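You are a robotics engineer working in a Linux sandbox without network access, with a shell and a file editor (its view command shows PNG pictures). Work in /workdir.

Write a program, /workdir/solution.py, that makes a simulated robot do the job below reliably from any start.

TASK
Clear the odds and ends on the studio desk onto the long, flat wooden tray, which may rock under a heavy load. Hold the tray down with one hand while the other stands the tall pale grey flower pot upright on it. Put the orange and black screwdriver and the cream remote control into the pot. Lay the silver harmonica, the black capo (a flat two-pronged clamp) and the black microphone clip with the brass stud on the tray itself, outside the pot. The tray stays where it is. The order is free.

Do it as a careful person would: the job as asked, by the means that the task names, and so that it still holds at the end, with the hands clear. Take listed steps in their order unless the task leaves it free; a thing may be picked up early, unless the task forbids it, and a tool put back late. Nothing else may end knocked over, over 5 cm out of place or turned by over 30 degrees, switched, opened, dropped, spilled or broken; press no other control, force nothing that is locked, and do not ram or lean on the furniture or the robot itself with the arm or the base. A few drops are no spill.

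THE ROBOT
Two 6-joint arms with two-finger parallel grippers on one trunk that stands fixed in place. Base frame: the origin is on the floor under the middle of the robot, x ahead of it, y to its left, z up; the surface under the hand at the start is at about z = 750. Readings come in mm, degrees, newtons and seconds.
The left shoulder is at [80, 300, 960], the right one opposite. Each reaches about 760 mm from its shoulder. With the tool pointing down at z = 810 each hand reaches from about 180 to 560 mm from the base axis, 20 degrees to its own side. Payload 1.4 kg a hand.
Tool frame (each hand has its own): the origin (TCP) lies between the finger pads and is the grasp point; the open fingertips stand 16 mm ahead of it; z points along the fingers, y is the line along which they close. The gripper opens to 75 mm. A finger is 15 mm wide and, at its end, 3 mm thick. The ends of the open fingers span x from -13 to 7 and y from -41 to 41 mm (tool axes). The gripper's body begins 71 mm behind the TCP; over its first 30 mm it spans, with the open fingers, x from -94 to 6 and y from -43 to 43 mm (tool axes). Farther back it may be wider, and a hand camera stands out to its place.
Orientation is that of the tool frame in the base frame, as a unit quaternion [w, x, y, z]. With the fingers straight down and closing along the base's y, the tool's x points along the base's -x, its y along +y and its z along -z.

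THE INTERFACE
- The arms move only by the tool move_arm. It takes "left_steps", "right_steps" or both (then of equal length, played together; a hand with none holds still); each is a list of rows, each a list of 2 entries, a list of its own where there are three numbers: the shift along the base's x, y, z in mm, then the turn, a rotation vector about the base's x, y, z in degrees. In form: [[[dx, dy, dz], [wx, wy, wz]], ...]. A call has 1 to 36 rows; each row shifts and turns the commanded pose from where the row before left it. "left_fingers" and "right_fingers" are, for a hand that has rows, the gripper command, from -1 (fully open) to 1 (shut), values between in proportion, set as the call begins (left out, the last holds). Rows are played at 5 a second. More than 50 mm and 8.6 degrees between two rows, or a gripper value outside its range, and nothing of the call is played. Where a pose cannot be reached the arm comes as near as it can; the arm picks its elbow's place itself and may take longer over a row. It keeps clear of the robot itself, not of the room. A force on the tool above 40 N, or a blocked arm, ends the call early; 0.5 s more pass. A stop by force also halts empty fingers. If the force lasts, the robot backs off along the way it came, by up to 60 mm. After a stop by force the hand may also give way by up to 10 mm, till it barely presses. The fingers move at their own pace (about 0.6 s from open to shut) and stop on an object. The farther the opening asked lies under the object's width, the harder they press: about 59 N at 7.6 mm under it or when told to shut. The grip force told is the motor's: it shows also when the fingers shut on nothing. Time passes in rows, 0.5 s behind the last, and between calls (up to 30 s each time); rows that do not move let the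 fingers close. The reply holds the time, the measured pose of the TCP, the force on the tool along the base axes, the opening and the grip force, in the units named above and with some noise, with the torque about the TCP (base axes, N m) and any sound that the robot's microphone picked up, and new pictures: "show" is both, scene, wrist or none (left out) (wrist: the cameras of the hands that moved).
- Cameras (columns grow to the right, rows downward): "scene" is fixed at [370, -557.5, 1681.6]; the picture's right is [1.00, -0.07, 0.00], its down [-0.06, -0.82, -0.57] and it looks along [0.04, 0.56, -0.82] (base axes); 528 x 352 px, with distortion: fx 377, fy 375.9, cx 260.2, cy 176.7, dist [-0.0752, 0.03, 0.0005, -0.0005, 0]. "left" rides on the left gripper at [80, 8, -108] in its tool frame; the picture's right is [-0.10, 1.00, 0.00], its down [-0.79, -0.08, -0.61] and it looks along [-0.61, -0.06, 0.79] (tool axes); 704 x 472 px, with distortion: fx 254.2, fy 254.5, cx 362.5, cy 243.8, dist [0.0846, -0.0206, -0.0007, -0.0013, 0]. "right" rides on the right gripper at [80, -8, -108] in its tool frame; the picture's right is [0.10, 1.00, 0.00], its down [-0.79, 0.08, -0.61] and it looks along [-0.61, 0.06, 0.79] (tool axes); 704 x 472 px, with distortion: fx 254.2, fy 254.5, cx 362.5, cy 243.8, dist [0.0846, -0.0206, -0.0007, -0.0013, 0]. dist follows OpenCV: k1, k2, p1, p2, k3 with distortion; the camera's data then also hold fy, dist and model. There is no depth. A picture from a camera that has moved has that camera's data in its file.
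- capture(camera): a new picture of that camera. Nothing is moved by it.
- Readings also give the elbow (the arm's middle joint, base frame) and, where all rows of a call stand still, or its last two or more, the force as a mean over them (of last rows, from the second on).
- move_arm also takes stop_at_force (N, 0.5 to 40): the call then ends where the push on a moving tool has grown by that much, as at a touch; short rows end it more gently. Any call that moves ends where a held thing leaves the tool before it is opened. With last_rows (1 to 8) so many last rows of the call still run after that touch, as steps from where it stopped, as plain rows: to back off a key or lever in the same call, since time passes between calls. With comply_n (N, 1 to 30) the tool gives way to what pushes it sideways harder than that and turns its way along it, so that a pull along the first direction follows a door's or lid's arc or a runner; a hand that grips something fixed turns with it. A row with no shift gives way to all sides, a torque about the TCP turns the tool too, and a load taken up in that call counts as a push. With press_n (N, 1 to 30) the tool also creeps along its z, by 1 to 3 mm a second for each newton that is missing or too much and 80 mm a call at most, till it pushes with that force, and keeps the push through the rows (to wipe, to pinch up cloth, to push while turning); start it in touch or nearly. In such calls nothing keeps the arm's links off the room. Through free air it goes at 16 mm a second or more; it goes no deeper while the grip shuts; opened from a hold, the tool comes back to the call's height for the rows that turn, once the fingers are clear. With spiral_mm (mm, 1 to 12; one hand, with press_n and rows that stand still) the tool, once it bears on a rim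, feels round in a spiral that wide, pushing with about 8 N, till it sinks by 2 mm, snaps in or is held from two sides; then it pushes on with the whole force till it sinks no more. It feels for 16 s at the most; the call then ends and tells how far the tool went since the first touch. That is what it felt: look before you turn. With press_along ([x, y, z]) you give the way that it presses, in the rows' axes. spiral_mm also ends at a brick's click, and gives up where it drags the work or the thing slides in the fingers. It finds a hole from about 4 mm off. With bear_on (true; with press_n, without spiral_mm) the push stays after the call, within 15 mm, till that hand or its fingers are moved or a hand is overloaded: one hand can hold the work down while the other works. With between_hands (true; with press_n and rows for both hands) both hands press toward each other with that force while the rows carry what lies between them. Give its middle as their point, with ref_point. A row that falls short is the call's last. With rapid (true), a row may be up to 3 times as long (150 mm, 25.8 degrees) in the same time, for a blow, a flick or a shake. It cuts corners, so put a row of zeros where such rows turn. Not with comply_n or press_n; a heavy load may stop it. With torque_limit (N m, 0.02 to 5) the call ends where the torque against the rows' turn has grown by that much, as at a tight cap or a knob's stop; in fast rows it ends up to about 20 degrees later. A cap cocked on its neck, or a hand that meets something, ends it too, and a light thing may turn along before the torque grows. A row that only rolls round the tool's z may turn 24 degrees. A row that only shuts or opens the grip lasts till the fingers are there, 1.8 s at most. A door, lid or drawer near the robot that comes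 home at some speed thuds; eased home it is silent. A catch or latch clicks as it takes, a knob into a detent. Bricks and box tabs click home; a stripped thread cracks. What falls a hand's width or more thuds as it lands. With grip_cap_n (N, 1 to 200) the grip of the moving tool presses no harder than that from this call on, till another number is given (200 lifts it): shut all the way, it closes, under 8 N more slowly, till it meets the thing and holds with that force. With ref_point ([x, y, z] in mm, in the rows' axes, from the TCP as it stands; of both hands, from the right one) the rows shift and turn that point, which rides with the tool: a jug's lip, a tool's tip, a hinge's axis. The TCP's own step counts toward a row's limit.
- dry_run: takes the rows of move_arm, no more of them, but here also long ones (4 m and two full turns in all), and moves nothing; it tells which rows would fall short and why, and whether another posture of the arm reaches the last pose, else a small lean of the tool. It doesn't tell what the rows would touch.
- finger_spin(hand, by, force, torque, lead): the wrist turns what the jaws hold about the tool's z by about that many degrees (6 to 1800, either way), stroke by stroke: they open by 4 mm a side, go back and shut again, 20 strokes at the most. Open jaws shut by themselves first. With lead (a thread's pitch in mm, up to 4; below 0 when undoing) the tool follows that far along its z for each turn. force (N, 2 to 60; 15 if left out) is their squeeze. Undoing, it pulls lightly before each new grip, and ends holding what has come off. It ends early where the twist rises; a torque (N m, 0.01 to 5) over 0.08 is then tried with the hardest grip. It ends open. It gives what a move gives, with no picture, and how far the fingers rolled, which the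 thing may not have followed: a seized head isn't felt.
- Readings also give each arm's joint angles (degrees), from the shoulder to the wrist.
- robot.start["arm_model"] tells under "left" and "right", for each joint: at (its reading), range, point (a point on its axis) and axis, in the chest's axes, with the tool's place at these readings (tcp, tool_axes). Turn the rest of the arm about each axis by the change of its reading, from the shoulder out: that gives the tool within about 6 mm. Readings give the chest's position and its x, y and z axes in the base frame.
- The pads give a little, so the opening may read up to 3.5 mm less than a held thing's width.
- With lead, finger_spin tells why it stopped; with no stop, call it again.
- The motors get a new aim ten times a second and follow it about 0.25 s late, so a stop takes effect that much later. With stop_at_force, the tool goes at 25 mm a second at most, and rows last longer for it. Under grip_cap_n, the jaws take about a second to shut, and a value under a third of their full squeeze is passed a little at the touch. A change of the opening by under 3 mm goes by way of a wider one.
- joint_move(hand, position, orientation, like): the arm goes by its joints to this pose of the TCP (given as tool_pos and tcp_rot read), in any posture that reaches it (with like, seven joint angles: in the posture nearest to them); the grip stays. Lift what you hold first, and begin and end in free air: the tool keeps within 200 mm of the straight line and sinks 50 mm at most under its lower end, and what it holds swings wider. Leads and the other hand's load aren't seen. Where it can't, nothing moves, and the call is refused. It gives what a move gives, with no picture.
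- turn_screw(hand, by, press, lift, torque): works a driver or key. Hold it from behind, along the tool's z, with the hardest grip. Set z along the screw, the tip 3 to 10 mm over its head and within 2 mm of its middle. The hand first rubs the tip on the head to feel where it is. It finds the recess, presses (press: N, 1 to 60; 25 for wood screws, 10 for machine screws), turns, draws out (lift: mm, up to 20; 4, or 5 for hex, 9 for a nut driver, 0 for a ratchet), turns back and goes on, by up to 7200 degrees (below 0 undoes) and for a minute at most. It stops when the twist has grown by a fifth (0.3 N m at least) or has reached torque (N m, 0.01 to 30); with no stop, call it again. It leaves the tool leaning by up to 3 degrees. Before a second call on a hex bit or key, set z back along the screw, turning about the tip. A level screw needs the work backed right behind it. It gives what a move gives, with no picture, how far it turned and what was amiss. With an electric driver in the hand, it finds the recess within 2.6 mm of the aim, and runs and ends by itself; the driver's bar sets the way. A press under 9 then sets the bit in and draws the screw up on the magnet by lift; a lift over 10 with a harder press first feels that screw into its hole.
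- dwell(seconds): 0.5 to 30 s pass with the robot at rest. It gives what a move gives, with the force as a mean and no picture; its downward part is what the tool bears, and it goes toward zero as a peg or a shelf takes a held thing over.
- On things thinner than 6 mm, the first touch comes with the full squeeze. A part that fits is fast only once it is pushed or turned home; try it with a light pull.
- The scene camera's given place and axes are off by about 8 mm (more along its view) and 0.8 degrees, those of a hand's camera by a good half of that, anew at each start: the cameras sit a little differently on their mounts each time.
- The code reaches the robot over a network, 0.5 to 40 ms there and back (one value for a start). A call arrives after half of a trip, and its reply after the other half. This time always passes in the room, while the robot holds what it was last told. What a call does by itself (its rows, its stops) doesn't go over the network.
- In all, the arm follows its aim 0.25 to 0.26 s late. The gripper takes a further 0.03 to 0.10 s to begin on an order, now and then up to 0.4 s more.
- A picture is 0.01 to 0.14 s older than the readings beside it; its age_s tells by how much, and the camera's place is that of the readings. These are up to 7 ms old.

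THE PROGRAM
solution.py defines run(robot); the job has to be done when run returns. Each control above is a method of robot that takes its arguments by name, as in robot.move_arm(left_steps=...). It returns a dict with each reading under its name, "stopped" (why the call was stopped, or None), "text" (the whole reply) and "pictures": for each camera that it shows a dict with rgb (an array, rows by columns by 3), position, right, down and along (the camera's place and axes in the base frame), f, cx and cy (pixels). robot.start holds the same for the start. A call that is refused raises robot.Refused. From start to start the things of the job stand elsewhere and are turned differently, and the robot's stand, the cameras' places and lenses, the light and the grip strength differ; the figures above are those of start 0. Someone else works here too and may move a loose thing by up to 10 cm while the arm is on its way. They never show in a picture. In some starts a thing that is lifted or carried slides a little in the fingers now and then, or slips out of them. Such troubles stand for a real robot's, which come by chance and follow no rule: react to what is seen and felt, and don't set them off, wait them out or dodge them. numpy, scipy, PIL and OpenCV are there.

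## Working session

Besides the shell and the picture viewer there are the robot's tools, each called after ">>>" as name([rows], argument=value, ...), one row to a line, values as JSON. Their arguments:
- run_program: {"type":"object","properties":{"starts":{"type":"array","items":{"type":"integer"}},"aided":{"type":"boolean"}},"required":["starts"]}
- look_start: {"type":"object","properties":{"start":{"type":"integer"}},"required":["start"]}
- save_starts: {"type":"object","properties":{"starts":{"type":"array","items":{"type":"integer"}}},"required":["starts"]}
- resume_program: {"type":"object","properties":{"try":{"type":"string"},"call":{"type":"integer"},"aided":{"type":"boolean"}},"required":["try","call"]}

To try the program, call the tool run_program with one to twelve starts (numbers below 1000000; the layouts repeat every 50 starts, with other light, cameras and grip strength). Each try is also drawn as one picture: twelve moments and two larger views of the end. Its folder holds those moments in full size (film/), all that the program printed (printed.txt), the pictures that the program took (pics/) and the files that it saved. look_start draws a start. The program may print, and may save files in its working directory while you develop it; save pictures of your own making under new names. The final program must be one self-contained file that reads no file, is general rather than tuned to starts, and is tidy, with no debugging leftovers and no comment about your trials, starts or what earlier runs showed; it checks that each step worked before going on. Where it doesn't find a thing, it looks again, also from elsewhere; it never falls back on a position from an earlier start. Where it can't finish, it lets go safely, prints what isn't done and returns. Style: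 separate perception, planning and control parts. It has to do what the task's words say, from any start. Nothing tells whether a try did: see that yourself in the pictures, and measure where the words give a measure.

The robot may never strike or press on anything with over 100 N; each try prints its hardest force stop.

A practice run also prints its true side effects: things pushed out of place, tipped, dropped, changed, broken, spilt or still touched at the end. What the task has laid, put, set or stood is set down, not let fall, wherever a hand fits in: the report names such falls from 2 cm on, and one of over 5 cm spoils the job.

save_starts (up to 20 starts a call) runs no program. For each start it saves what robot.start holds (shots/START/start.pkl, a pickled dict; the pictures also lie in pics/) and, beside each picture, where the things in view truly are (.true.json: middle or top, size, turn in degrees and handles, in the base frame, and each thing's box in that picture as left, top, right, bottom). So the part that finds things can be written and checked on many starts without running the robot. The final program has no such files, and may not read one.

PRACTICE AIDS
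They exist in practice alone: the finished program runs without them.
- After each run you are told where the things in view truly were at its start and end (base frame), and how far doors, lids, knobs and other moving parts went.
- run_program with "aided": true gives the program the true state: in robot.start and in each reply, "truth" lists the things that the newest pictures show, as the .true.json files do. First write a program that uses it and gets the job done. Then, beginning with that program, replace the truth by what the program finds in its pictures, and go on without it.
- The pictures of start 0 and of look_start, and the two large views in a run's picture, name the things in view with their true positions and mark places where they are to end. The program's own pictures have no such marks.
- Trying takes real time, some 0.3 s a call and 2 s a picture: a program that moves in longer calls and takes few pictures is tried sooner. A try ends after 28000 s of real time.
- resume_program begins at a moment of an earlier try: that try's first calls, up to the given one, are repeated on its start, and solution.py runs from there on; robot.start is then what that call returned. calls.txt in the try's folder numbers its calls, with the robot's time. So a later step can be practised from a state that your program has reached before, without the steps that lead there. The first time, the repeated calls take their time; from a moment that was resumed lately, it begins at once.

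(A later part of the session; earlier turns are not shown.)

```bash
cd /workdir && cat parts/g_task.py
```

```text
# =============================================================================
# The job
# =============================================================================

# Tool readings (place, yaw, lean) high above the desk from which the hand cameras see all of it.
SURVEY = {"left": [([370, 130, 950], -20, 0), ([460, 60, 990], -32, 22), ([500, 240, 940], -8, 14)],
          "right": [([370, -130, 950], 20, 0), ([460, -80, 990], 30, 22), ([470, -270, 990], 4, 22)]}
SURVEY_SHIFTS = ([0, 0, 0], [-25, 0, 10], [-10, 20, -15])  # for the first survey, and for those that repeat it
HOLDING_FORCE = 8.0
MAX_ATTEMPTS = 16  # at finding or moving each thing
ORANGE_SHARE, EDGE_SHARE = 0.005, 0.035  # what the screwdriver and the remote add to a look into the pot, at the least


class Job:
    def __init__(self, robot):
        self.arms = {side: Arm(robot, side) for side in SIGN}
        self.attempts, self.tried = dict.fromkeys(ONTO_TRAY + INTO_POT, 0), {name: [] for name in ONTO_TRAY + INTO_POT}
        self.laid, self.in_pot, self.pot_edges = set(), set(), None
        self.start, self.desk, self.layout = robot.start, None, LAYOUTS[0]
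        self.holder, self.engaged = None, {}  # the arm that holds the tray; the grasp of each arm that is at a thing

    # ---- getting about

    def obstacles(self, arm):
        return Obstacles(self.desk, arm.side, self.arms[OTHER[arm.side]].pose)

    def travel(self, arm, goal, opening=None, **options):
        held, obstacles = arm.held, self.obstacles(arm)
        for stops in ([arm.pose, goal], [arm.pose, PARKED[arm.side], goal]):
            legs = [route(obstacles, a, b, max(arm.width, opening or 0), held and held.load, urgent=True)
                    for a, b in zip(stops, stops[1:])]
            if all(leg is not None for leg in legs):
                break
        else:
            raise Setback("there is no free way for the " + arm.side + " arm")
        way = np.concatenate([leg[1:] for leg in legs])
        speed = FAST if held is None else SLOW if held.thing.name == "pot" else STEADY
        arm.move(way, speed, opening=opening, **options)

    def park(self, arm):
        if arm is not self.holder and np.linalg.norm(twist_between(arm.pose, PARKED[arm.side])) > 25:
            self.travel(arm, PARKED[arm.side])

    def withdraw(self, arm):
        arm.rise(HOVER, self.obstacles(arm))
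        self.engaged.pop(arm, None)

    # ---- looking

    def survey(self, shift):
        """Looks over the whole desk with both hands."""
        views = [View(self.start, side) for side in SIGN]
        for side, arm in self.arms.items():
            for place, yaw, lean in SURVEY[side]:
                way = straight_line(arm.reading, pose(np.add(place, shift), tool_axes(yaw, lean)), 60)[1:]
                arm.follow(inverse_kinematics(side, way), [FAST] * len(way), show="wrist")
                views.append(View(arm.reply, side))
        self.desk = Desk(views)
        if not self.desk.is_recognised():
            raise Setback("the tray and the desk were not recognised")
        for arm in self.arms.values():
            arm.calibration = self.desk.calibration

    def sight(self, arm):
        """Takes in the picture of the arm's last move."""
        view = View(arm.reply, arm.side)
        self.desk.calibration.add(view)
        return self.desk.sight(view)

    def confirm(self, name, sight, doubt=DOUBT):
        return self.desk.accept(self.desk.match(name, [sight]), doubt)

    def check_place(self, name, sight):
        if sight:
            if not self.confirm(name, sight):
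                raise Setback("the " + name + " is no longer where it was")
            self.desk.note_clutter(sight)

    def look_at(self, point, radius, distance, attempt, steepness=4):
        """A picture of the place round a point by the nearest hand that can take one, or None."""
        for side in sorted(SIGN, key=lambda side: -SIGN[side] * point[1]):
            arm = self.arms[side]
            goal = look_pose(Obstacles(self.desk, side), arm.pose, point, radius, distance, steepness, attempt)
            if goal is not None:
                self.park(self.arms[OTHER[side]])
                self.travel(arm, goal, OPEN, show="wrist")
                return self.sight(arm)
        return None

    def look_into_pot(self, expected=None):
        """Checks the pot's place from straight above, and notes what has come into it."""
        for attempt in range(2):
            sight = self.look_at(self.desk.things["pot"].pose[:3, 3] + POT_HEIGHT * UP, POT_RADIUS, 185, attempt, 25)
            if sight and self.confirm("pot", sight, DOUBT * (2 if expected else 1)):
                orange, edges = pot_contents(sight, self.desk.things["pot"])
                if orange > ORANGE_SHARE and "screwdriver" not in self.in_pot:
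                    self.note_in_pot("screwdriver")
                elif expected == "remote" and edges > (self.pot_edges or 0) + EDGE_SHARE:
                    self.note_in_pot("remote")
                if expected is None or expected in self.in_pot:
                    self.pot_edges = edges
                    return

    def look_over_tray(self):
        """Checks that what has been laid beside the pot still lies there."""
        laid = [self.desk.things[name] for name in ONTO_TRAY if name != "pot" and self.is_done(name)]
        sight = laid and self.look_at(np.mean([thing.pose[:3, 3] for thing in laid], 0), 100, 230, 0, 10)
        for thing in laid if sight else ():
            self.desk.verify(thing.name, sight)

    def note_in_pot(self, name):
        self.in_pot.add(name)
        self.desk.things.pop(name, None)
        self.desk.lost.discard(name)

    def seek(self, name):
        """Looks over the desk for a lost thing, beginning at its likeliest place."""
        desk, best = self.desk, None
        first = desk.things[name].place[:2]
        spots = [np.array([desk.front + x, desk.tray[1] + y]) for x in (80, 240) for y in (-360, -180, 0, 160, 320)]
        height, radius, distance = (DESK + POT_HEIGHT, 120, 220) if name == "pot" else (DESK, 110, 260)
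        for count, spot in enumerate([first, first] + sorted(spots, key=lambda spot: np.linalg.norm(spot - first))):
            sight = self.look_at(np.r_[spot, height], radius, distance, self.attempts[name] + (count == 1))
            if sight:
                best = max(filter(None, [best, desk.match(name, [sight])]), key=lambda thing: thing.quality)
                if desk.accept(best):
                    return
        if not (best and desk.accept(best, DOUBT)):
            self.attempts[name] += 5
            raise Setback("the " + name + " is nowhere to be seen")

    # ---- handling

    def approach(self, name):
        """Brings a hand over a thing; gives the arm, the grasp as seen from there and the way down to its place."""
        for count in range(4):
            grasp, way = plan_transfer(self.desk, name, self.layout, self.tried[name]) or (None, None)
            if count == 0 and name != "pot" and (grasp is None or grasp.score < 0):  # gaps show best from above
                point = self.desk.things[name].pose[:3, 3]
                self.check_place(name, self.look_at(point, 70, 190, self.attempts[name], 20))
                continue
            if grasp is None:
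                raise Setback("no hand can take the " + name + " to its place")
            arm, other = self.arms[grasp.side], self.arms[OTHER[grasp.side]]
            if name != "pot":
                self.park(other)
            elif self.holder is not other:
                self.release_tray()
                self.park(arm)
                self.hold_tray(other)
            self.travel(arm, shifted(grasp.pose, HOVER * UP), max(grasp.opening, 50), show="wrist")
            self.tried[name].append(grasp)
            needed = min(0.7, grasp.room(self.obstacles(arm)) - 0.1 * (count + 1))
            self.check_place(name, self.sight(arm))
            grasp, obstacles = grasp.following(self.desk.things[name]), self.obstacles(arm)
            if grasp and obstacles.reach(grasp.pose[None]) > -1 and grasp.room(obstacles) > needed:
                return arm, grasp, way
        raise Setback("the " + name + " does not keep still")

    def pick_up(self, arm, grasp):
        name = grasp.thing.name
        self.engaged[arm] = grasp
        self.laid.discard(name)
        arm.line(shifted(grasp.pose, 38 * UP), SLOW, opening=grasp.opening)
        if name == "pot":
            arm.line(grasp.pose, SLOW, touching=True)
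            above = arm.pose[2, 3] - grasp.pose[2, 3]
        else:
            above = arm.touch_down(grasp.pose)
        if above > 9:
            raise Setback("the fingers met something on the way down to the " + name)
        arm.grip(grasp)
        del self.desk.things[name]
        arm.rise(LIFT, self.obstacles(arm))
        arm.check_hold()

    def hold_tray(self, arm):
        goal = holding_pose(Obstacles(self.desk, arm.side), self.layout)
        if goal is None:
            raise Setback("there is no room to hold the tray")
        self.travel(arm, shifted(goal, HOVER * UP), 0)
        self.holder = arm
        if abs(arm.touch_down(goal)) > 9:
            raise Setback("the holding hand is not on the tray")
        arm.bear_down(HOLDING_FORCE)

    def release_tray(self):
        if self.holder is not None:
            self.holder.lift_off(self.obstacles(self.holder))
            self.holder = None

    def set_down(self, arm, goal, ground):
        """Lowers the held thing until the surface bears it, and lets go."""
        grasp = arm.held
        above = arm.touch_down(goal, limit=32)
        arm.check_hold()
        if above > 22:
            raise Setback("the " + grasp.thing.name + " is caught on something")
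        self.desk.things[grasp.thing.name] = grasp.released_at(arm.pose, ground)
        arm.relax()
        arm.let_go(min(grasp.opening, grasp.width + (36 if grasp.thing.name == "pot" else 22)))
        self.withdraw(arm)

    def lower_into_pot(self, arm, way):
        """Goes down in stages, since the thing may come to stand on what is in the pot already."""
        grasp, pot = arm.held, self.desk.things["pot"]
        for stage in np.array_split(way, max(2, len(way) // 3)):
            arm.move(stage, SLOW, touching=True)
            if arm.is_blocked(stage[-1]):
                arm.follow([arm.q], [2 * CREEP], touching=True)
                break
        arm.check_hold()
        if apply(arm.pose, grasp.load)[:, 2].min() > pot.ground + POT_HEIGHT - 45:
            raise Setback("the " + grasp.thing.name + " is caught on the pot's rim")
        self.lose(grasp, arm)
        arm.let_go(grasp.width + 16)
        self.withdraw(arm)

    def lose(self, grasp, arm):
        """A thing that has left the hand is lost until a picture shows it."""
        thing = grasp.released_at(arm.pose, DESK)
        self.desk.things[thing.name] = thing.at(thing.place, ground_under(self.desk.tray, thing.place))
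        self.desk.lost.add(thing.name)

    def transfer(self, name):
        arm, grasp, way = self.approach(name)
        self.pick_up(arm, grasp)
        self.travel(arm, way[0])
        arm.check_hold()
        if name in INTO_POT:
            try:
                self.lower_into_pot(arm, way)
            finally:
                if arm.holds():
                    arm.line(way[0], SLOW)
            return self.look_into_pot(name)
        self.set_down(arm, way[-1], BOARD)
        self.laid.add(name)
        if name == "pot":
            self.release_tray()
            self.look_into_pot()
        else:
            arm.send([STILL] * 2, opening=max(arm.width, 56), show="wrist")
            self.confirm(name, self.sight(arm))
            if any(self.desk.things[name].overlaps(other) for other in self.desk.found(name) if other.name != "pot"):
                self.laid.discard(name)

    def free_hand(self, arm, grasp, anywhere):
        """Puts what is still held back, or else down where it is, and lifts the hand clear."""
        name = grasp.thing.name
        if arm.holds() and not anywhere:
            arm.rise(LIFT, self.obstacles(arm))
            self.travel(arm, shifted(grasp.pose, LIFT * UP))
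            self.set_down(arm, grasp.pose, grasp.thing.ground)
        else:
            if arm.holds():
                arm.sink()
            if name not in self.desk.things:
                self.lose(grasp, arm)
            arm.relax()
            arm.let_go(grasp.opening if name == "pot" else max(arm.width + 12, 30))
            self.withdraw(arm)
        self.desk.lost.add(name)

    def recover(self):
        """Frees the hands after a setback."""
        for arm, grasp in list(self.engaged.items()):
            any(self.try_to(self.free_hand, arm, grasp, attempt > 1) for attempt in range(5))
        any(self.try_to(self.release_tray) for _ in range(3))

    # ---- the whole

    @staticmethod
    def try_to(step, *arguments):
        try:
            step(*arguments)
        except Setback as setback:
            print("Setback:", setback)
            return False
        return True

    def is_done(self, name):
        if name in INTO_POT:
            return name in self.in_pot
        if name not in self.laid or name in self.desk.lost:
            return False
        return on_tray(self.desk.tray, self.desk.things[name].place, 45 if name == "pot" else 20)

    def pending(self):
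        names = [name for name, count in self.attempts.items() if not self.is_done(name) and count < MAX_ATTEMPTS]
        return names if self.is_done("pot") or "pot" in names else []

    def next_thing(self, names):
        """What is lost comes first, the pot before all; then what goes on the tray, in an order that leaves room."""
        lost = [name for name in SHAPES if name in names and name in self.desk.lost]
        for_tray = [name for name in names if name in ONTO_TRAY]
        if lost or not for_tray:
            return (lost or names)[0]
        laid = [name for name in ONTO_TRAY if name != "pot" and self.is_done(name) and self.attempts[name] < 4]
        order, self.layout = schedule(self.desk, for_tray, laid, self.layout)
        return (order or for_tray)[0]

    def advance(self, name):
        if name not in self.desk.lost:
            return self.transfer(name)
        if name in INTO_POT and self.is_done("pot"):
            self.look_into_pot(name)
        if name in self.desk.lost:
            self.seek(name)

    def clear_up(self):
        while names := self.pending():
            name = self.next_thing(names)
            if not self.try_to(self.advance, name):
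                self.recover()
                self.desk.lost |= {name} & set(self.desk.things)
            self.attempts[name] += 1

    def work(self):
        if any(self.try_to(self.survey, shift) for shift in SURVEY_SHIFTS):
            self.clear_up()
            self.try_to(self.look_over_tray)
            self.clear_up()
            for arm in self.arms.values():
                self.try_to(self.park, arm)


def run(robot):
    job = Job(robot)
    job.work()
    undone = [name for name in ONTO_TRAY + INTO_POT if not job.is_done(name)]
    print("Not done: " + ", ".join(undone) if undone else "All is done.")
```

```bash
cd /workdir && cat dev/data.py dev/logs.py dev/brief.sh dev/sub.py; cat parts/x_log.py; ls runs | tail -80 | tr '\n' ' '; ls runs/024_start105 runs/024_start105/pics | head -30
```

```text
# calibrated pictures of past tries, cached
from load import *
from logs import load_log
cv2.setNumThreads(1)
os.makedirs('/workdir/cache',exist_ok=True)
def runs(*keys): return sorted(r for r in glob.glob('/workdir/runs/0*') if os.path.exists(r+'/log.pkl') and r.split('/')[-1]>'011' and (not keys or any(k in r+'.' for k in keys)))
def name(run): return run.split('/')[-1].replace('_start','s')
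def get(run,only=None):
    if '/' not in run: run=runs(run+'.')[0]
    log=load_log(run);P=[(i,t,r,s) for i,(t,r) in enumerate(log) for s in SIGN if s in r.get('pictures',{})];f='/workdir/cache/'+name(run)+'.pkl'
    if not os.path.exists(f):
        C=Calibration([View(r,s) for _,_,r,s in P[:8]]);errs=[v.error for v in C.views];scenes=[C.scene]*8
        for _,_,r,s in P[8:]:
            v=View(r,s);C.add(v);errs.append(v.error);scenes.append(C.scene);v.tint=v.light=v.usable=None
        pickle.dump(({k:v for k,v in C.__dict__.items() if k!='views'},errs,scenes),open(f,'wb'))
    d,errs,scenes=pickle.load(open(f,'rb'));C=Calibration.__new__(Calibration);C.__dict__.update(d);C.scene=scenes[0];V=[]
    for k,((i,t,r,s),e,sc) in enumerate(zip(P,errs,scenes)):
        if only and not only(k,i,t): continue
        v=View(r,s);C.error=lambda *a:e;C.prepare(v);v.index,v.tag,v.tray,v.k=i,t,sc[:3],k;V.append(v)
    C.__dict__.pop("error",0);C.views=V[:8]
    return C,V
def warm(run): get(run,lambda *a:False)
def pmap(f,a):
    from multiprocessing import Pool
    with Pool(2,maxtasksperchild=2) as p: return p.map(f,a,1)
def draw(view,things,crop=None):
    im=np.ascontiguousarray(view.lens['rgb']).copy()
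    for t in things:
        for s in t.solids:
            px=view.project(s)
            if abs(px).max()<3000: cv2.polylines(im,[cv2.convexHull((px*8).astype(np.int32))],True,(255,0,255),1,16,3)
            if t.name=='pot': cv2.polylines(im,[(px[24:]*8).astype(np.int32)],True,(255,0,0),1,16,3)
    return im
if __name__=='__main__': pmap(warm,runs())
import pickle,glob,json,cv2,numpy as np
def load_log(run):
    if not run.startswith(('runs','/')): run=glob.glob('/workdir/runs/%s_*'%run)[0]
    log=pickle.load(open(run+'/log.pkl','rb'))
    for side in('left','right'):
        files=sorted(glob.glob(run+'/pics/*_%s.png'%side))
        for _,r in log:
            p=r.get('pictures',{}).get(side)
            if p is not None and 'rgb' not in p:
                f=files.pop(0);p['rgb']=np.ascontiguousarray(cv2.imread(f)[:,:,::-1])
    return log
grep -v "^    [0-9]" /workdir/runs/$1/debug.txt | sed 's/ own .*//; s/  */ /g' | awk '/^ (touch|grip|contents)/{printf "%s;",$0;next}{printf "\n%s",$0}'; echo
def sub(f,a,b,n=1):
    f='/workdir/parts/'+{'a':'a_geom','b':'b_view','c':'c_things','d':'d_desk','e':'e_plan','f':'f_control','g':'g_task','x':'x_log'}[f]+'.py' if len(f)==1 else f
    s=open(f).read();assert s.count(a)>=1,(f,a);open(f,'w').write(s.replace(a,b) if n==0 else s.replace(a,b,n))


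# ---- development only ----
import pickle, time, traceback
np.set_printoptions(precision=1, suppress=True, linewidth=200)
LOG = []
import builtins
TEXT=[]
def print(*a):
    line=' '.join(map(str,a));TEXT.append(line)
    if ECHO[0] or line.startswith(('Setback','Not done','All is')): builtins.print(line)
ECHO=[False]
def describe(T):
    R=T[:3,:3];tilt=np.degrees(np.arcsin(R[2,1]));yaw=np.degrees(np.arctan2(-R[0,1],R[1,1]));M=(turn(2,yaw)@turn(0,tilt)).T@R
    return '[%d %d %d y%d l%d t%d]'%(*T[:3,3],yaw,np.degrees(np.arctan2(M[0,2],-M[2,2])),tilt)
TAG=['']
TN={'pot':'flower pot','screwdriver':'cross screwdriver','remote':'remote control','capo':'capo','clip':'microphone clip','harmonica':'harmonica'}
class Proxy:
    def __init__(s, r): s.r=r; s.start=r.start; s.Refused=r.Refused; LOG.append(('start', r.start))
    def move_arm(s, **k):
        if EXTRA[0] and getattr(s.r,'replay',0) is not True: k['show']='wrist'
        r=s.r.move_arm(**k); r['_args']=k; LOG.append((TAG[0], r))
        snd=[l for l in r['text'].split('\n') if 'sound' in l.lower() or 'short' in l.lower()]
        if snd or r['stopped']: print('    !!', len(LOG)-1, r['stopped'], snd)
        return r
def wrap(cls, name, after):
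    f=getattr(cls,name)
    def g(self,*a,**k):
        old=TAG[0]
        if cls is Job: TAG[0]=name
        try: out=f(self,*a,**k)
        finally: TAG[0]=old
        after(self,out,*a,**k); return out
    setattr(cls,name,g)
def _f(self,out,joints,speeds,**k):
    e=twist_between(forward_kinematics(self.side,joints[-1]),self.reading)
    print('   ',len(LOG)-1,TAG[0],self.side[0],'t%.0f'%self.reply['time_s'],describe(self.pose if self.calibration else self.reading),'e',e,'w',self.width,'b',(self.bias*10).round().astype(int))
wrap(Arm,'follow',_f)
wrap(Arm,'touch_down',lambda s,o,*a,**k:print('  touch %.1f'%o))
wrap(Arm,'grip',lambda s,o,g:print('  grip',s.width,'of',g.width))
def _t(t): return '%s %s q%.2f v%d'%(t.name,t.place,t.quality,[x is t.parts for x in SHAPES[t.name]].index(True))
wrap(Desk,'match',lambda s,o,n,si:print('  find',_t(o),*(['pic',len(LOG)-1,'own',si[0].view.own_error] if len(si)==1 and si[0] is not True else [])))
_pc=pot_contents
def pot_contents(*a):
    o=_pc(*a);print('  contents %.3f %.3f'%o);return o
wrap(Job,'survey',lambda s,o,r:print('tray',s.desk.calibration.scene,s.desk.calibration.lip_side,[np.sum([v.edge_counts for v in s.desk.calibration.views if v.side==d],0) for d in SIGN]))
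wrap(Desk,'verify',lambda s,o,n,si:print('  verify',_t(s.things[n]),'LOST' if n in s.lost else ''))
for n in('approach','pick_up','hold_tray','release_tray','set_down','lower_into_pot','transfer','look_into_pot','recover','park','seek'): wrap(Job,n,lambda *a,**k:None)
_plan=plan_transfer
def plan_transfer(desk,name,*a,**k):
    t0=time.time();p=_plan(desk,name,*a,**k);g=p and p[0]
    if TAG[0]=='approach' or not p: print('plan' if TAG[0] else ' (ahead)',name,tuple(a[0]),g and '%s %.1f w%d o%d skew%d %s'%(g.side,g.score,g.width,g.opening,g.skew,describe(g.pose)),'%.1fs'%(time.time()-t0))
    return p
EXTRA=[False]
_ch=Arm.check_hold
def check_hold(self):
    if self.holds() and TAG[0] in('pick_up','transfer'):
        EXTRA[0]=True
        try: self.send([STILL])
        finally: EXTRA[0]=False
        self.reply['_hand']=(self.held.thing.name,[x is self.held.thing.parts for x in SHAPES[self.held.thing.name]].index(True),self.held.in_hand,self.pose)
    _ch(self)
_run=run
def run(robot):
    ECHO[0]=(getattr(robot,'replay',None) is True)
    try: _run(Proxy(robot))
    finally:
        if not (getattr(robot,'replay',None) is True):
            for _,r in LOG:
                r.get('pictures',{}).pop('scene',None)
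                for p in r.get('pictures',{}).values(): p.pop('rgb',None)
            open('debug.txt','w').write('\n'.join(TEXT)+'\n')
            pickle.dump(LOG,open('log.pkl','wb'))
007_start5 008_start5 009_start5 010_start5 011_start23 011_start36 011_start39 011_start4 011_start44 011_start9 012_start5 013_start5 014_start1 014_start3 014_start4 014_start9 015_start1 015_start10 015_start25 015_start36 015_start39 015_start44 016_start25 017_start58 017_start60 017_start75 017_start86 018_start110 018_start52 018_start56 018_start57 018_start61 018_start62 018_start63 018_start86 020_start128 021_start106 021_start160 021_start54 021_start59 021_start73 021_start89 021_start93 021_start94 022_start53 022_start64 022_start65 022_start66 022_start67 022_start68 022_start69 022_start70 022_start71 022_start72 022_start91 022_start98 023_start116 023_start117 023_start74 023_start76 023_start77 023_start79 023_start80 023_start81 023_start82 023_start83 023_start84 023_start85 024_start100 024_start101 024_start105 024_start178 024_start87 024_start88 024_start90 024_start92 024_start95 024_start96 024_start97 024_start99 runs/024_start105:
calls.txt
debug.txt
film
film.png
log.pkl
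pics
printed.txt
solution.py

runs/024_start105/pics:
000_left.json
000_left.png
000_right.json
000_right.png
000_scene.json
000_scene.png
001_left.json
001_left.png
002_left.json
002_left.png
003_left.json
003_left.png
005_right.json
005_right.png
006_right.json
006_right.png
007_right.json
007_right.png
011_right.json
```

```bash
cd /workdir && cat parts/b_view.py
```

```text
def box_corners(x, y, z):
    return np.array([[a, b, c] for a in x for b in y for c in z], float)


def arm_spheres(side, q):
    """Centres and radii of spheres that cover the arm from the elbow to the gripper's body and camera."""
    T, points, axes = arm_chain(side, q)
    elbow, flex, wrist = points[..., 2, :], points[..., 3, :], points[..., 4, :]
    motor = SIGN[side] * axes[..., 4, :]
    links = [elbow + f * (flex - elbow) for f in (0, 0.3, 0.55, 0.8, 1)] + [wrist + d * motor for d in (0, 45, 80)]
    links.append(flex + 0.45 * (wrist - flex) + 50 * motor)
    hand = apply(T, [[-44, 0, -115], [-44, 0, -145], [-44, 0, -180],
                     [5, 0, -112], [30, 0, -114], [55, 0, -114], [82, 0, -113]])
    radii = np.array([55, 58, 52, 46, 46, 38, 44, 44, 40, 36, 36, 36, 12, 12, 13, 22], float)
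    return np.concatenate([np.stack(links, -2), hand], -2), radii


def read_pose(reply, side):
    w, x, y, z = reply[side + "_tcp_rot"]
    return pose(reply[side + "_tool_pos"], Rotation.from_quat([x, y, z, w]).as_matrix())


# =============================================================================
# Perception: pictures, and the calibration of the hands on the tray's edges
# =============================================================================

TRAY_HALF = np.array([75.6, 220.0])
BOARD, LIP, LIP_WIDTH = DESK + 8, DESK + 14.5, 22.0
DESK_THICKNESS = 23.0
TRAY_TINT = 0.3


def flat_pose(place, z=DESK):
    """The pose of (x, y, yaw) on a level surface."""
    place = np.asarray(place, float)
    return pose(np.concatenate([place[..., :2], np.full(place.shape[:-1] + (1,), z)], -1), turn(2, place[..., 2]))


def grid(xs, ys, z=0.0):
    x, y = np.meshgrid(xs, ys, indexing="ij")
    return np.stack([x, y, np.full(x.shape, z)], -1)


def bell(x, width):
    return np.exp(-0.5 * (x / width) ** 2)


class View:
    """One picture of a hand camera.

    tint is log(blue / red) above that of the desk's wood and light is log(brightness) above the
    wood's; shadows hardly change the tint. error is the twist from the hand's reading to its true pose.
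    """

    def __init__(self, reply, side):
        self.side, self.lens = side, reply["pictures"][side]
        self.reading, self.width = read_pose(reply, side), reply[side + "_width"]
        self.q = inverse_kinematics(side, self.reading)
        axes = np.array([self.lens["right"], self.lens["down"], self.lens["along"]]).T
        given_camera = pose(self.lens["position"], Rotation.from_matrix(axes).as_matrix())
        self.given_mount = np.linalg.inv(self.reading) @ given_camera
        self.mount, self.error, self.own_error = self.given_mount, np.zeros(6), np.zeros(6)
        colour = np.log(cv2.GaussianBlur(self.lens["rgb"].astype(np.float32), (0, 0), 0.8) + 6)
        self.tint, self.light = colour[..., 2] - colour[..., 0], colour[..., 1].copy()
        self.other_arm = OTHER[side], read_pose(reply, OTHER[side])
        self.edges, self.edge_counts = None, (0, 0)
        self.mask_robot()

    def true_pose(self, error=None):
        return nudged(self.reading, self.error if error is None else error)

    def camera(self, error=None):
        return self.true_pose(error) @ self.mount

    def project(self, points, camera=None):
        """Pixels of points; those behind or far beside the camera land outside the picture."""
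        camera, lens = self.camera() if camera is None else camera, self.lens
        local = (points - camera[..., None, :3, 3]) @ camera[..., :3, :3]
        depth = np.maximum(local[..., 2], np.hypot(local[..., 0], local[..., 1]) / 2.2 + 1e-6)
        x, y = local[..., 0] / depth, local[..., 1] / depth
        k1, k2, p1, p2 = lens["dist"][:4]
        r = x * x + y * y
        radial = 1 + k1 * r + k2 * r * r
        return np.stack([lens["cx"] + lens["f"] * (x * radial + 2 * p1 * x * y + p2 * (r + 2 * x * x)),
                         lens["cy"] + lens["fy"] * (y * radial + 2 * p2 * x * y + p1 * (r + 2 * y * y))], -1)

    def trace(self, height):
        """For each pixel, where its ray meets a level plane."""
        lens, camera = self.lens, self.camera()
        matrix = np.array([[lens["f"], 0, lens["cx"]], [0, lens["fy"], lens["cy"]], [0, 0, 1]])
        pixels = np.moveaxis(np.indices(self.tint.shape, np.float32)[::-1], 0, -1)
        rays = cv2.undistortPoints(pixels.reshape(-1, 1, 2), matrix, np.array(lens["dist"], float))
        rays = rays.reshape(pixels.shape) @ camera[:3, :2].T + camera[:3, 2]
        return camera[:3, 3] + rays * (height - camera[2, 3]) / np.minimum(rays[..., 2:], -1e-3)

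    def edge_distances(self):
        """For each of eight directions, how far each pixel is from an edge that runs that way."""
        images = self.light, 0.8 * self.tint
        slopes = np.array([np.gradient(cv2.GaussianBlur(image, (0, 0), 0.9)) for image in images])
        down, right = np.where((slopes[0] ** 2).sum(0) > (slopes[1] ** 2).sum(0), *slopes)
        edges = cv2.Canny(np.int16(1000 * right), np.int16(1000 * down), 8, 16, L2gradient=True) > 0
        angle = np.degrees(np.arctan2(right, -down))
        ways = [edges & (abs((angle - way + 90) % 180 - 90) < 20) for way in np.arange(0, 180, 22.5)]
        return np.stack([cv2.distanceTransform(np.uint8(~way), cv2.DIST_L2, 3) for way in ways])

    @staticmethod
    def sample(image, pixels):
        pixels = np.atleast_2d(pixels).astype(np.float32)
        flat = pixels.reshape(-1, pixels.shape[-2], 2)
        return cv2.remap(image, flat, None, cv2.INTER_LINEAR).reshape(pixels.shape[:-1])

    def mask_robot(self):
        """usable is 0 where the hand's own gripper or the other arm is in the way."""
        self.usable = np.ones(self.tint.shape, np.float32)
        w = self.width / 2
        finger = np.array([[9, w - 2, 19], [9, w + 5, 19], [-16, w - 2, 16], [-60, w - 3, -20], [10, w + 18, -25],
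                           [10, w + 29, -60], [10, w - 3, -60], [-94, w - 3, -60], [10, w + 25, -76]])
        parts = [finger * [1, -1, 1], finger]
        parts.append(box_corners((14, -90), (-52, 52), (-62, -130)))
        for part in parts:
            cv2.fillConvexPoly(self.usable, cv2.convexHull(self.project(part, self.mount).astype(np.int32)), 0)
        self.usable[:4] = 0
        side, T = self.other_arm
        centres, radii = arm_spheres(side, inverse_kinematics(side, T))
        centres = np.vstack([centres, apply(T, [[-5, 0, -10], [-40, 0, -65]])])
        camera = self.camera()
        for centre, radius in zip(centres, np.r_[radii, 45, 75] + 12):
            if (centre - camera[:3, 3]) @ camera[:3, 2] > 0.3 * np.linalg.norm(centre - camera[:3, 3]):
                outline = self.project(centre + radius * BALL)
                cv2.fillConvexPoly(self.usable, cv2.convexHull(outline.astype(np.int32)), 0)


BALL = box_corners((-1, 0, 1), (-1, 0, 1), (-1, 0, 1))
BALL = BALL / np.maximum(np.linalg.norm(BALL, axis=1, keepdims=True), 1)


# A finger's outline as the hand's camera sees it, along its back and its front: x, y beyond half the opening, z.
FINGER_EDGES = np.array([
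    [[0, 1.0, 15], [-2.5, 0.8, 13.5], [-5, 0.6, 12], [-10, 0.8, 8], [-16, 0.5, 0], [-22, 1.3, -4], [-28, 1.9, -9]],
    [[5, 4.7, 14], [5, 5.4, 10], [5, 6.3, 5], [5, 7.1, 0], [5, 8.2, -6], [5, 9.7, -12], [5, 12.3, -18]]])


def camera_mount(views):
    """Where the camera truly sits on the hand, from where its pictures show the dark, open fingers."""
    first, half = views[0], np.mean([view.width for view in views]) / 2
    edges = np.stack([(FINGER_EDGES + [0, half, 0]) * [1, sign, 1] for sign in (-1, 1)])
    outward = np.array([[1, -1], [-1, 1]])[..., None, None] * np.array([0, 1, 0])
    images = [np.log(cv2.GaussianBlur(view.lens["rgb"][..., 0].astype(np.float32), (0, 0), 0.7) + 20) for view in views]
    shift = np.zeros(3)
    for step, count, gap in ((1.0, 12, 1.6), (0.2, 7, 0.6)):
        steps = step * np.arange(-count, count + 1)
        shifts = shift + box_corners(steps, steps, 2 * steps)
        mounts = first.given_mount @ pose(shifts)
        outside, inside = (first.project((edges + sign * gap * outward).reshape(-1, 3), mounts) for sign in (1, -1))
        contrasts = (View.sample(image, outside) - View.sample(image, inside) for image in images)
        scores = sum(np.tanh(2 * contrast).mean(1) for contrast in contrasts)
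        shift = shifts[np.argmax(scores - ((shifts / [60, 60, 120]) ** 2).sum(1))]
    return first.given_mount @ pose(shift)


def error_basis(side, q):
    """How unknown offsets of the arm's joints, its stand and its tool move the tool, each by its usual size: 6 x 15."""
    T, points, axes = arm_chain(side, q)
    tcp, R = T[..., None, :3, 3], T[..., :3, :3]
    unit, none = np.broadcast_to(np.eye(3), R.shape), np.zeros(R.shape)
    by_joints, by_stand = np.cross(axes, tcp - points), np.cross(unit, tcp - points[..., :1, :])
    shifts = [np.radians(by_joints), np.radians(by_stand), unit, none]
    turns = [axes, unit, none, np.swapaxes(R, -1, -2)]
    sizes = np.array([0.7, 0.7, 1, 2.5, 2.5, 2.5] + [0.6] * 3 + [12] * 3 + [0.6] * 3)
    return np.swapaxes(np.concatenate([np.concatenate(shifts, -2), np.concatenate(turns, -2)], -1), -1, -2) * sizes


class Calibration:
    """Estimates the tray's place, the desk's front edge and both arms' errors from all pictures so far."""

    OFFSETS = 15
    SCENE_SPREAD = np.array([100.0, 100, 20, 100])
    VIEW_SPREAD = np.array([1.4, 1.4, 1.4, 0.22, 0.22, 0.22])

    def __init__(self, views):
        self.views, self.lip_side = list(views), -1
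        self.offsets = {side: np.zeros(self.OFFSETS) for side in SIGN}
        self.mounts, self.wood_tint, places = {}, {}, []
        for side in SIGN:
            own = [v for v in views if v.side == side]
            self.mounts[side] = camera_mount(own)
            self.wood_tint[side] = np.median([np.percentile(self.desk_samples(v, v.tint), 15) for v in own])
            for view in own:
                self.prepare(view)
            places.append(self.first_fix(own))
        self.scene = np.append(np.mean(places, 0), 0.0)
        self.scene[3] = self.scene[0] - TRAY_HALF[0] - 27
        for side, place in zip(SIGN, places):
            for view in views:
                if view.side == side:
                    true_pose = flat_pose(self.tray) @ np.linalg.inv(flat_pose(place)) @ view.true_pose()
                    view.error = twist_between(view.reading, true_pose)
        self.refine(self.views, (16, 12, 8), with_desk=False)
        self.find_lip()
        self.find_desk_edge()
        self.refine(self.views, (8, 5, 3, 3))

    @property
    def tray(self):
        return self.scene[:3]

    def shows_tray(self):
        """Whether each hand's pictures show a fair share of the tray's edges where they are reckoned to be."""
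        counts = [np.sum([view.edge_counts for view in self.views if view.side == side], 0) for side in SIGN]
        return all(found > 0.3 * expected for found, expected in counts)

    @staticmethod
    def desk_samples(view, image):
        pixels = view.project(grid(np.arange(350, 640, 8.0), np.arange(-500, 400, 8.0), DESK))
        return view.sample(image, pixels)[view.sample(view.usable, pixels) > 0.9]

    def prepare(self, view):
        view.mount, view.error = self.mounts[view.side], self.error(view.side, view.q)
        view.mask_robot()
        view.tint -= self.wood_tint[view.side]
        tint, light = self.desk_samples(view, view.tint), self.desk_samples(view, view.light)
        wood = (tint > -0.1) & (tint < TRAY_TINT + 0.05)
        view.light -= np.median((light - tint)[wood]) if wood.sum() > 30 else np.percentile(view.light, 75)

    def first_fix(self, views):
        """Searches the space before the robot for the tray's patch, in one arm's pictures with a common error."""
        inside = grid(np.array([-65, -35, 0, 35, 65]), np.linspace(-210, 210, 15), BOARD - DESK).reshape(-1, 3)
        around = np.vstack([grid([-87, 87], np.linspace(-220, 220, 22)).reshape(-1, 3),
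                            grid(np.linspace(-70, 70, 8), [-232, 232]).reshape(-1, 3)])
        maps = []
        for view in views:
            lit = (view.light > -0.7) * view.usable
            tray, desk = bell(view.tint - TRAY_TINT, 0.08) * lit, bell(view.tint, 0.1) * lit
            contrasts = tray - 0.4 * view.usable, desk - tray
            maps.append([cv2.GaussianBlur(image.astype(np.float32), (0, 0), 2.5) for image in contrasts])
        random, scale = np.random.default_rng(0), np.array([50, 50, 5, 5, 2.5, 2.5])
        mean, cov = np.array([450.0, -10, 0, 0, 0, 0]), np.diag(scale ** 2)
        for _ in range(22):
            trials = random.multivariate_normal(mean, cov, 400)
            errors, T = np.c_[np.zeros((400, 2)), trials[:, 3:], np.zeros(400)], flat_pose(trials[:, :3])
            score = -0.3 * ((trials[:, 3:] / scale[3:]) ** 2).sum(1)
            for view, (tray, edge) in zip(views, maps):
                camera = view.camera(errors)
                score += view.sample(tray, view.project(apply(T, inside), camera)).sum(1)
                score += view.sample(edge, view.project(apply(T, around), camera)).sum(1)
            best = trials[np.argsort(-score)[:40]]
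            mean, cov = best.mean(0), 0.35 * cov + 0.8 * np.cov(best.T)
        for view in views:
            view.error = np.r_[0, 0, mean[3:], 0]
        return mean[:3]

    def outline(self, scene, eye):
        """Points on the tray's and the desk's edges as seen from eye, and the direction across each edge."""
        T = flat_pose(scene[:3], 0.0)
        local_eye = (eye - T[:3, 3]) @ T[:3, :3]
        long, short = np.arange(-210, 211, 7.0), np.arange(-45, 71, 5.0) * -self.lip_side
        points, inward = [], []
        for sign in (-1, 1):
            top = LIP if sign == self.lip_side else BOARD
            height = top if sign * local_eye[0] < TRAY_HALF[0] else top - 3.5
            points += [grid([sign * TRAY_HALF[0]], long, height)[0], grid(short, [sign * TRAY_HALF[1]], BOARD)[:, 0]]
            inward += [np.tile([-sign, 0, 0], (len(long), 1)), np.tile([0, -sign, 0], (len(short), 1))]
        points, inward = apply(T, np.vstack(points)), np.vstack(inward) @ T[:3, :3].T
        front = grid([scene[3]], np.arange(-500, 501, 10.0), DESK if eye[0] > scene[3] else DESK - DESK_THICKNESS)[0]
        is_desk = np.r_[np.zeros(len(points), bool), np.ones(len(front), bool)]
        return np.vstack([points, front]), np.vstack([inward, np.tile([-1, 0, 0], (len(front), 1))]), is_desk

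    def measure(self, view, reach, with_desk):
        """Looks for the edges within reach pixels; keeps what they tell as normal equations."""
        eye = view.camera()[:3, 3]
        points, across, is_desk = self.outline(self.scene, eye)
        pixels = view.project(points)
        along = view.project(points + np.cross(across, UP)) - pixels
        along /= np.linalg.norm(along, axis=1, keepdims=True) + 1e-9
        normal = along[:, ::-1] * [-1, 1]
        normal *= np.sign(((view.project(points + across) - pixels) * normal).sum(1))[:, None]
        steps = np.arange(-reach - 4, reach + 4.1, 0.5)
        line = pixels[:, None] + steps[:, None] * normal[:, None]
        profile = np.mean([view.sample(view.tint, line + k * along[:, None]) for k in (-2, 0, 2)], 0)
        before, after = np.roll(profile, 7, 1), np.roll(profile, -7, 1)
        plausible = (before < 0.2) & (after > 0.17) & ((after < 0.42) | is_desk[:, None]) & (abs(steps) <= reach)
        slope = gaussian_filter1d(profile, 2.0, axis=1, order=1) * 2
        rows = np.arange(len(points))
        k = np.clip(np.argmax(slope * plausible, 1), 1, len(steps) - 2)
        a, b, c = slope[rows, k - 1], slope[rows, k], slope[rows, k + 1]
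        peak = steps[k] + 0.25 * np.clip((a - c) / np.minimum(a - 2 * b + c, -1e-9), -2, 2)
        found = pixels + normal * peak[:, None]
        good = plausible[rows, k] & (b > 0.025) & (b >= np.maximum(a, c)) & (view.sample(view.usable, found) > 0.9)
        good &= ~is_desk | (with_desk and abs(eye[0] - self.scene[3]) > 8)
        state = np.r_[view.error, self.scene]

        def misses(x):
            expected = view.project(self.outline(x[6:], eye)[0][good], view.camera(x[:6]))
            return ((expected - found[good]) * normal[good]).sum(1)

        miss = misses(state)
        J = np.array([misses(state + 0.01 * d) - miss for d in np.eye(10)]).T * 100
        weight = 1 / (1 + (5 * miss / reach) ** 2) / (4 * max(0.4, reach / 8) ** 2)
        view.edges = J.T @ (weight[:, None] * J), J.T @ (weight * (J @ state - miss))
        view.edge_counts = (abs(miss[~is_desk[good]]) < 1).sum(), view.sample(view.usable, pixels[~is_desk]).sum()

    def solve(self):
        k, n = self.OFFSETS, len(self.views)
        size = 4 + 2 * k + 6 * n
        A, b, maps = np.eye(size), np.zeros(size), []
        known = np.r_[np.zeros(6), self.scene]
        for i, view in enumerate(self.views):
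            M, first = np.zeros((10, size)), 4 + k * (view.side == "right")
            M[6:, :4] = np.diag(self.SCENE_SPREAD)
            M[:6, first:first + k] = error_basis(view.side, view.q)
            M[:6, 4 + 2 * k + 6 * i:][:, :6] = np.diag(self.VIEW_SPREAD)
            H, g = view.edges
            A += M.T @ H @ M
            b += M.T @ (g - H @ known)
            maps.append(M)
        for M in maps[:2]:  # the readings of the first two pictures tie down the frame's x and y
            A += M[:2].T @ M[:2]
        x = np.linalg.solve(A, b)
        self.scene = self.scene + self.SCENE_SPREAD * x[:4]
        self.offsets = {"left": x[4:4 + k], "right": x[4 + k:4 + 2 * k]}
        for view, M, own in zip(self.views, maps, x[4 + 2 * k:].reshape(n, 6)):
            view.error, view.own_error = M[:6] @ x, own * self.VIEW_SPREAD

    def refine(self, views, reaches, with_desk=True):
        for reach in reaches:
            for view in views:
                self.measure(view, reach, with_desk)
            self.solve()

    def row_means(self, points_for, image_of):
        """The mean of an image's values along each row of a grid of points, over all views."""
        total = count = 0
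        for view in self.views:
            pixels = view.project(points_for(view))
            usable = view.sample(view.usable, pixels)
            total, count = total + usable * view.sample(image_of(view), pixels), count + usable
        return total.sum(1) / (count.sum(1) + 1e-6)

    def find_lip(self):
        """The foot of the tray's lip shows as a dark line."""
        darkness = []
        for sign in (-1, 1):
            band = grid(sign * (TRAY_HALF[0] - np.arange(10.0, 36)), np.arange(-190, 191, 5.0), BOARD - DESK + 3)
            light = self.row_means(lambda v: apply(flat_pose(self.tray), band), lambda v: v.light)
            darkness.append(np.median(light) - light.min())
        self.lip_side = -1 if darkness[0] > darkness[1] else 1

    def find_desk_edge(self):
        """The desk begins where the wood does; a camera in front of it sees its face as well."""
        xs = self.tray[0] - TRAY_HALF[0] + np.arange(-130.0, 0)
        band = grid(xs, self.tray[1] + np.arange(-400, 401, 10.0), DESK)
        wood = self.row_means(lambda v: band - DESK_THICKNESS * UP * (band[..., :1] > v.camera()[0, 3]),
                              lambda v: (v.tint < 0.2).astype(np.float32))
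        self.scene[3] = xs[np.argmin(np.cumsum(wood - 0.5))]

    def add(self, view):
        self.prepare(view)
        self.views.append(view)
        self.refine([view], (14, 9, 5, 3))

    def error(self, side, q):
        """The twist from the reading to the true pose, with what pictures from near postures showed besides."""
        near = [v for v in self.views if v.side == side]
        weights = bell(np.linalg.norm(np.array([v.q for v in near]) - q[..., None, :], axis=-1), 18)
        besides = weights @ np.array([v.own_error for v in near]) / (weights.sum(-1, keepdims=True) + 0.2)
        return error_basis(side, q) @ self.offsets[side] + besides

    def joints(self, side, T):
        """The joint readings at which the tool truly has these poses."""
        q = inverse_kinematics(side, T)
        for _ in range(2):
            q = inverse_kinematics(side, nudged(T, -self.error(side, q)))
        return q
```

```bash
cd /workdir && for s in 105 87 95; do echo == $s; grep -E "harmonica|verify" runs/024_start$s/debug.txt | grep -v "^plan" | sed 's/ own .*//' | head -24; done; grep -c LOST runs/024_*/debug.txt
```

```text
== 105
  find harmonica [389.  270.   89.3] q0.62 v0
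  find harmonica [389.  265.5  90.2] q0.68 v0 pic 10
  find harmonica [464.3 182.  178.5] q0.56 v0 pic 23
  verify harmonica [464.3 182.  178.5] q0.56 v0 LOST
  verify clip [459.3 131.5  -1.2] q0.82 v0 
  verify capo [477.5  42.2   0.7] q0.86 v0 
  find harmonica [456.5 321.   -1.3] q0.55 v0 pic 107
  find harmonica [463.4 178.3 179.5] q0.54 v0 pic 108
  find harmonica [464.2 176.7 178.5] q0.49 v0 pic 109
  find harmonica [453.5 319.5   1.3] q0.52 v0 pic 110
  find harmonica [417.1 359.   88. ] q0.55 v0 pic 111
  find harmonica [419.5 359.5  88. ] q0.55 v0 pic 112
  find harmonica [420.1 360.6  86. ] q0.55 v0 pic 114
  find harmonica [652.3  22.2  90.7] q0.44 v0 pic 115
  find harmonica [ 557.9 -287.9   -5.3] q0.48 v0 pic 116
  find harmonica [ 586.4 -331.5   90. ] q0.46 v0 pic 117
  find harmonica [ 592.  -322.7   91.4] q0.53 v0 pic 118
  find harmonica [ 551. -292.    0.] q0.54 v0 pic 119
  find harmonica [417.6 353.   88. ] q0.56 v0 pic 121
Setback: no hand can take the harmonica to its place
  find harmonica [417.1 359.   88. ] q0.55 v0 pic 122
  find harmonica [417.1 358.5  88.6] q0.57 v0 pic 123
  find harmonica [417.9 360.5  88. ] q0.57 v0 pic 124
  find harmonica [455.5 328.    0. ] q0.53 v0 pic 125
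== 87
  find harmonica [390.3 262.2   8. ] q0.69 v0
  find harmonica [393.9 263.5   8. ] q0.70 v0 pic 10
  find harmonica [467.9 169.6   4.6] q0.65 v0 pic 23
  verify harmonica [467.9 169.6   4.6] q0.65 v0 LOST
  verify clip [477.8 122.2  -1.3] q0.78 v0 LOST
  verify capo [466.9  40.3  87.2] q0.87 v0 
  find harmonica [466.8 168.    7.4] q0.60 v0 pic 134
  find harmonica [471.8 165.1   7.4] q0.59 v0 pic 135
  find harmonica [467.4 168.    6.6] q0.53 v0 pic 136
  find harmonica [466.2 165.1 184.5] q0.60 v0 pic 137
  find harmonica [418.5 360.1  88.1] q0.48 v0 pic 138
  find harmonica [465.2 166.4  12.6] q0.50 v0 pic 140
  find harmonica [454.5 323.   -1.3] q0.47 v0 pic 142
  find harmonica [460.  175.    8.6] q0.53 v0 pic 144
  find harmonica [ 555.1 -286.6  179.3] q0.51 v0 pic 145
  find harmonica [ 548.  -285.5    0. ] q0.40 v0 pic 146
  find harmonica [ 586.7 -344.5   90. ] q0.47 v0 pic 147
  find harmonica [ 352.4 -476.    89.3] q0.60 v0 pic 148
== 95
  find harmonica [350.9 318.5   3.3] q0.68 v0
  find harmonica [352.  317.1   5.3] q0.60 v0 pic 10
  find harmonica [417.5 229.8   4.4] q0.73 v0 pic 23
  verify harmonica [417.5 229.8   4.4] q0.73 v0 LOST
  verify clip [424.7 166.3 -10.1] q0.82 v0 
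  verify capo [422.7  75.6  -1.1] q0.86 v0 
  find harmonica [412.5 226.4   4.4] q0.56 v0 pic 121
  find harmonica [412.7 227.1   4. ] q0.55 v0 pic 122
  find harmonica [413.2 226.5   2.6] q0.57 v0 pic 123
  find harmonica [413.9 226.5   4.4] q0.54 v0 pic 124
  find harmonica [402. 373.   0.] q0.54 v0 pic 125
  find harmonica [401.  371.   -2.6] q0.53 v0 pic 126
  find harmonica [566.8  44.7  89.4] q0.37 v0 pic 127
  find harmonica [413.9 237.1   4.4] q0.44 v0 pic 128
  find harmonica [ 438.4 -238.1    5.3] q0.38 v0 pic 130
  find harmonica [ 434. -242.    0.] q0.43 v0 pic 131
  find harmonica [ 400.4 -276.    90. ] q0.47 v0 pic 132
  find harmonica [ 535.5 -274.9   90.7] q0.48 v0 pic 133
runs/024_start100/debug.txt:0
runs/024_start101/debug.txt:0
runs/024_start105/debug.txt:1
runs/024_start178/debug.txt:0
runs/024_start87/debug.txt:2
runs/024_start88/debug.txt:0
runs/024_start90/debug.txt:0
runs/024_start92/debug.txt:0
runs/024_start95/debug.txt:1
runs/024_start96/debug.txt:0
runs/024_start97/debug.txt:0
runs/024_start99/debug.txt:1
```

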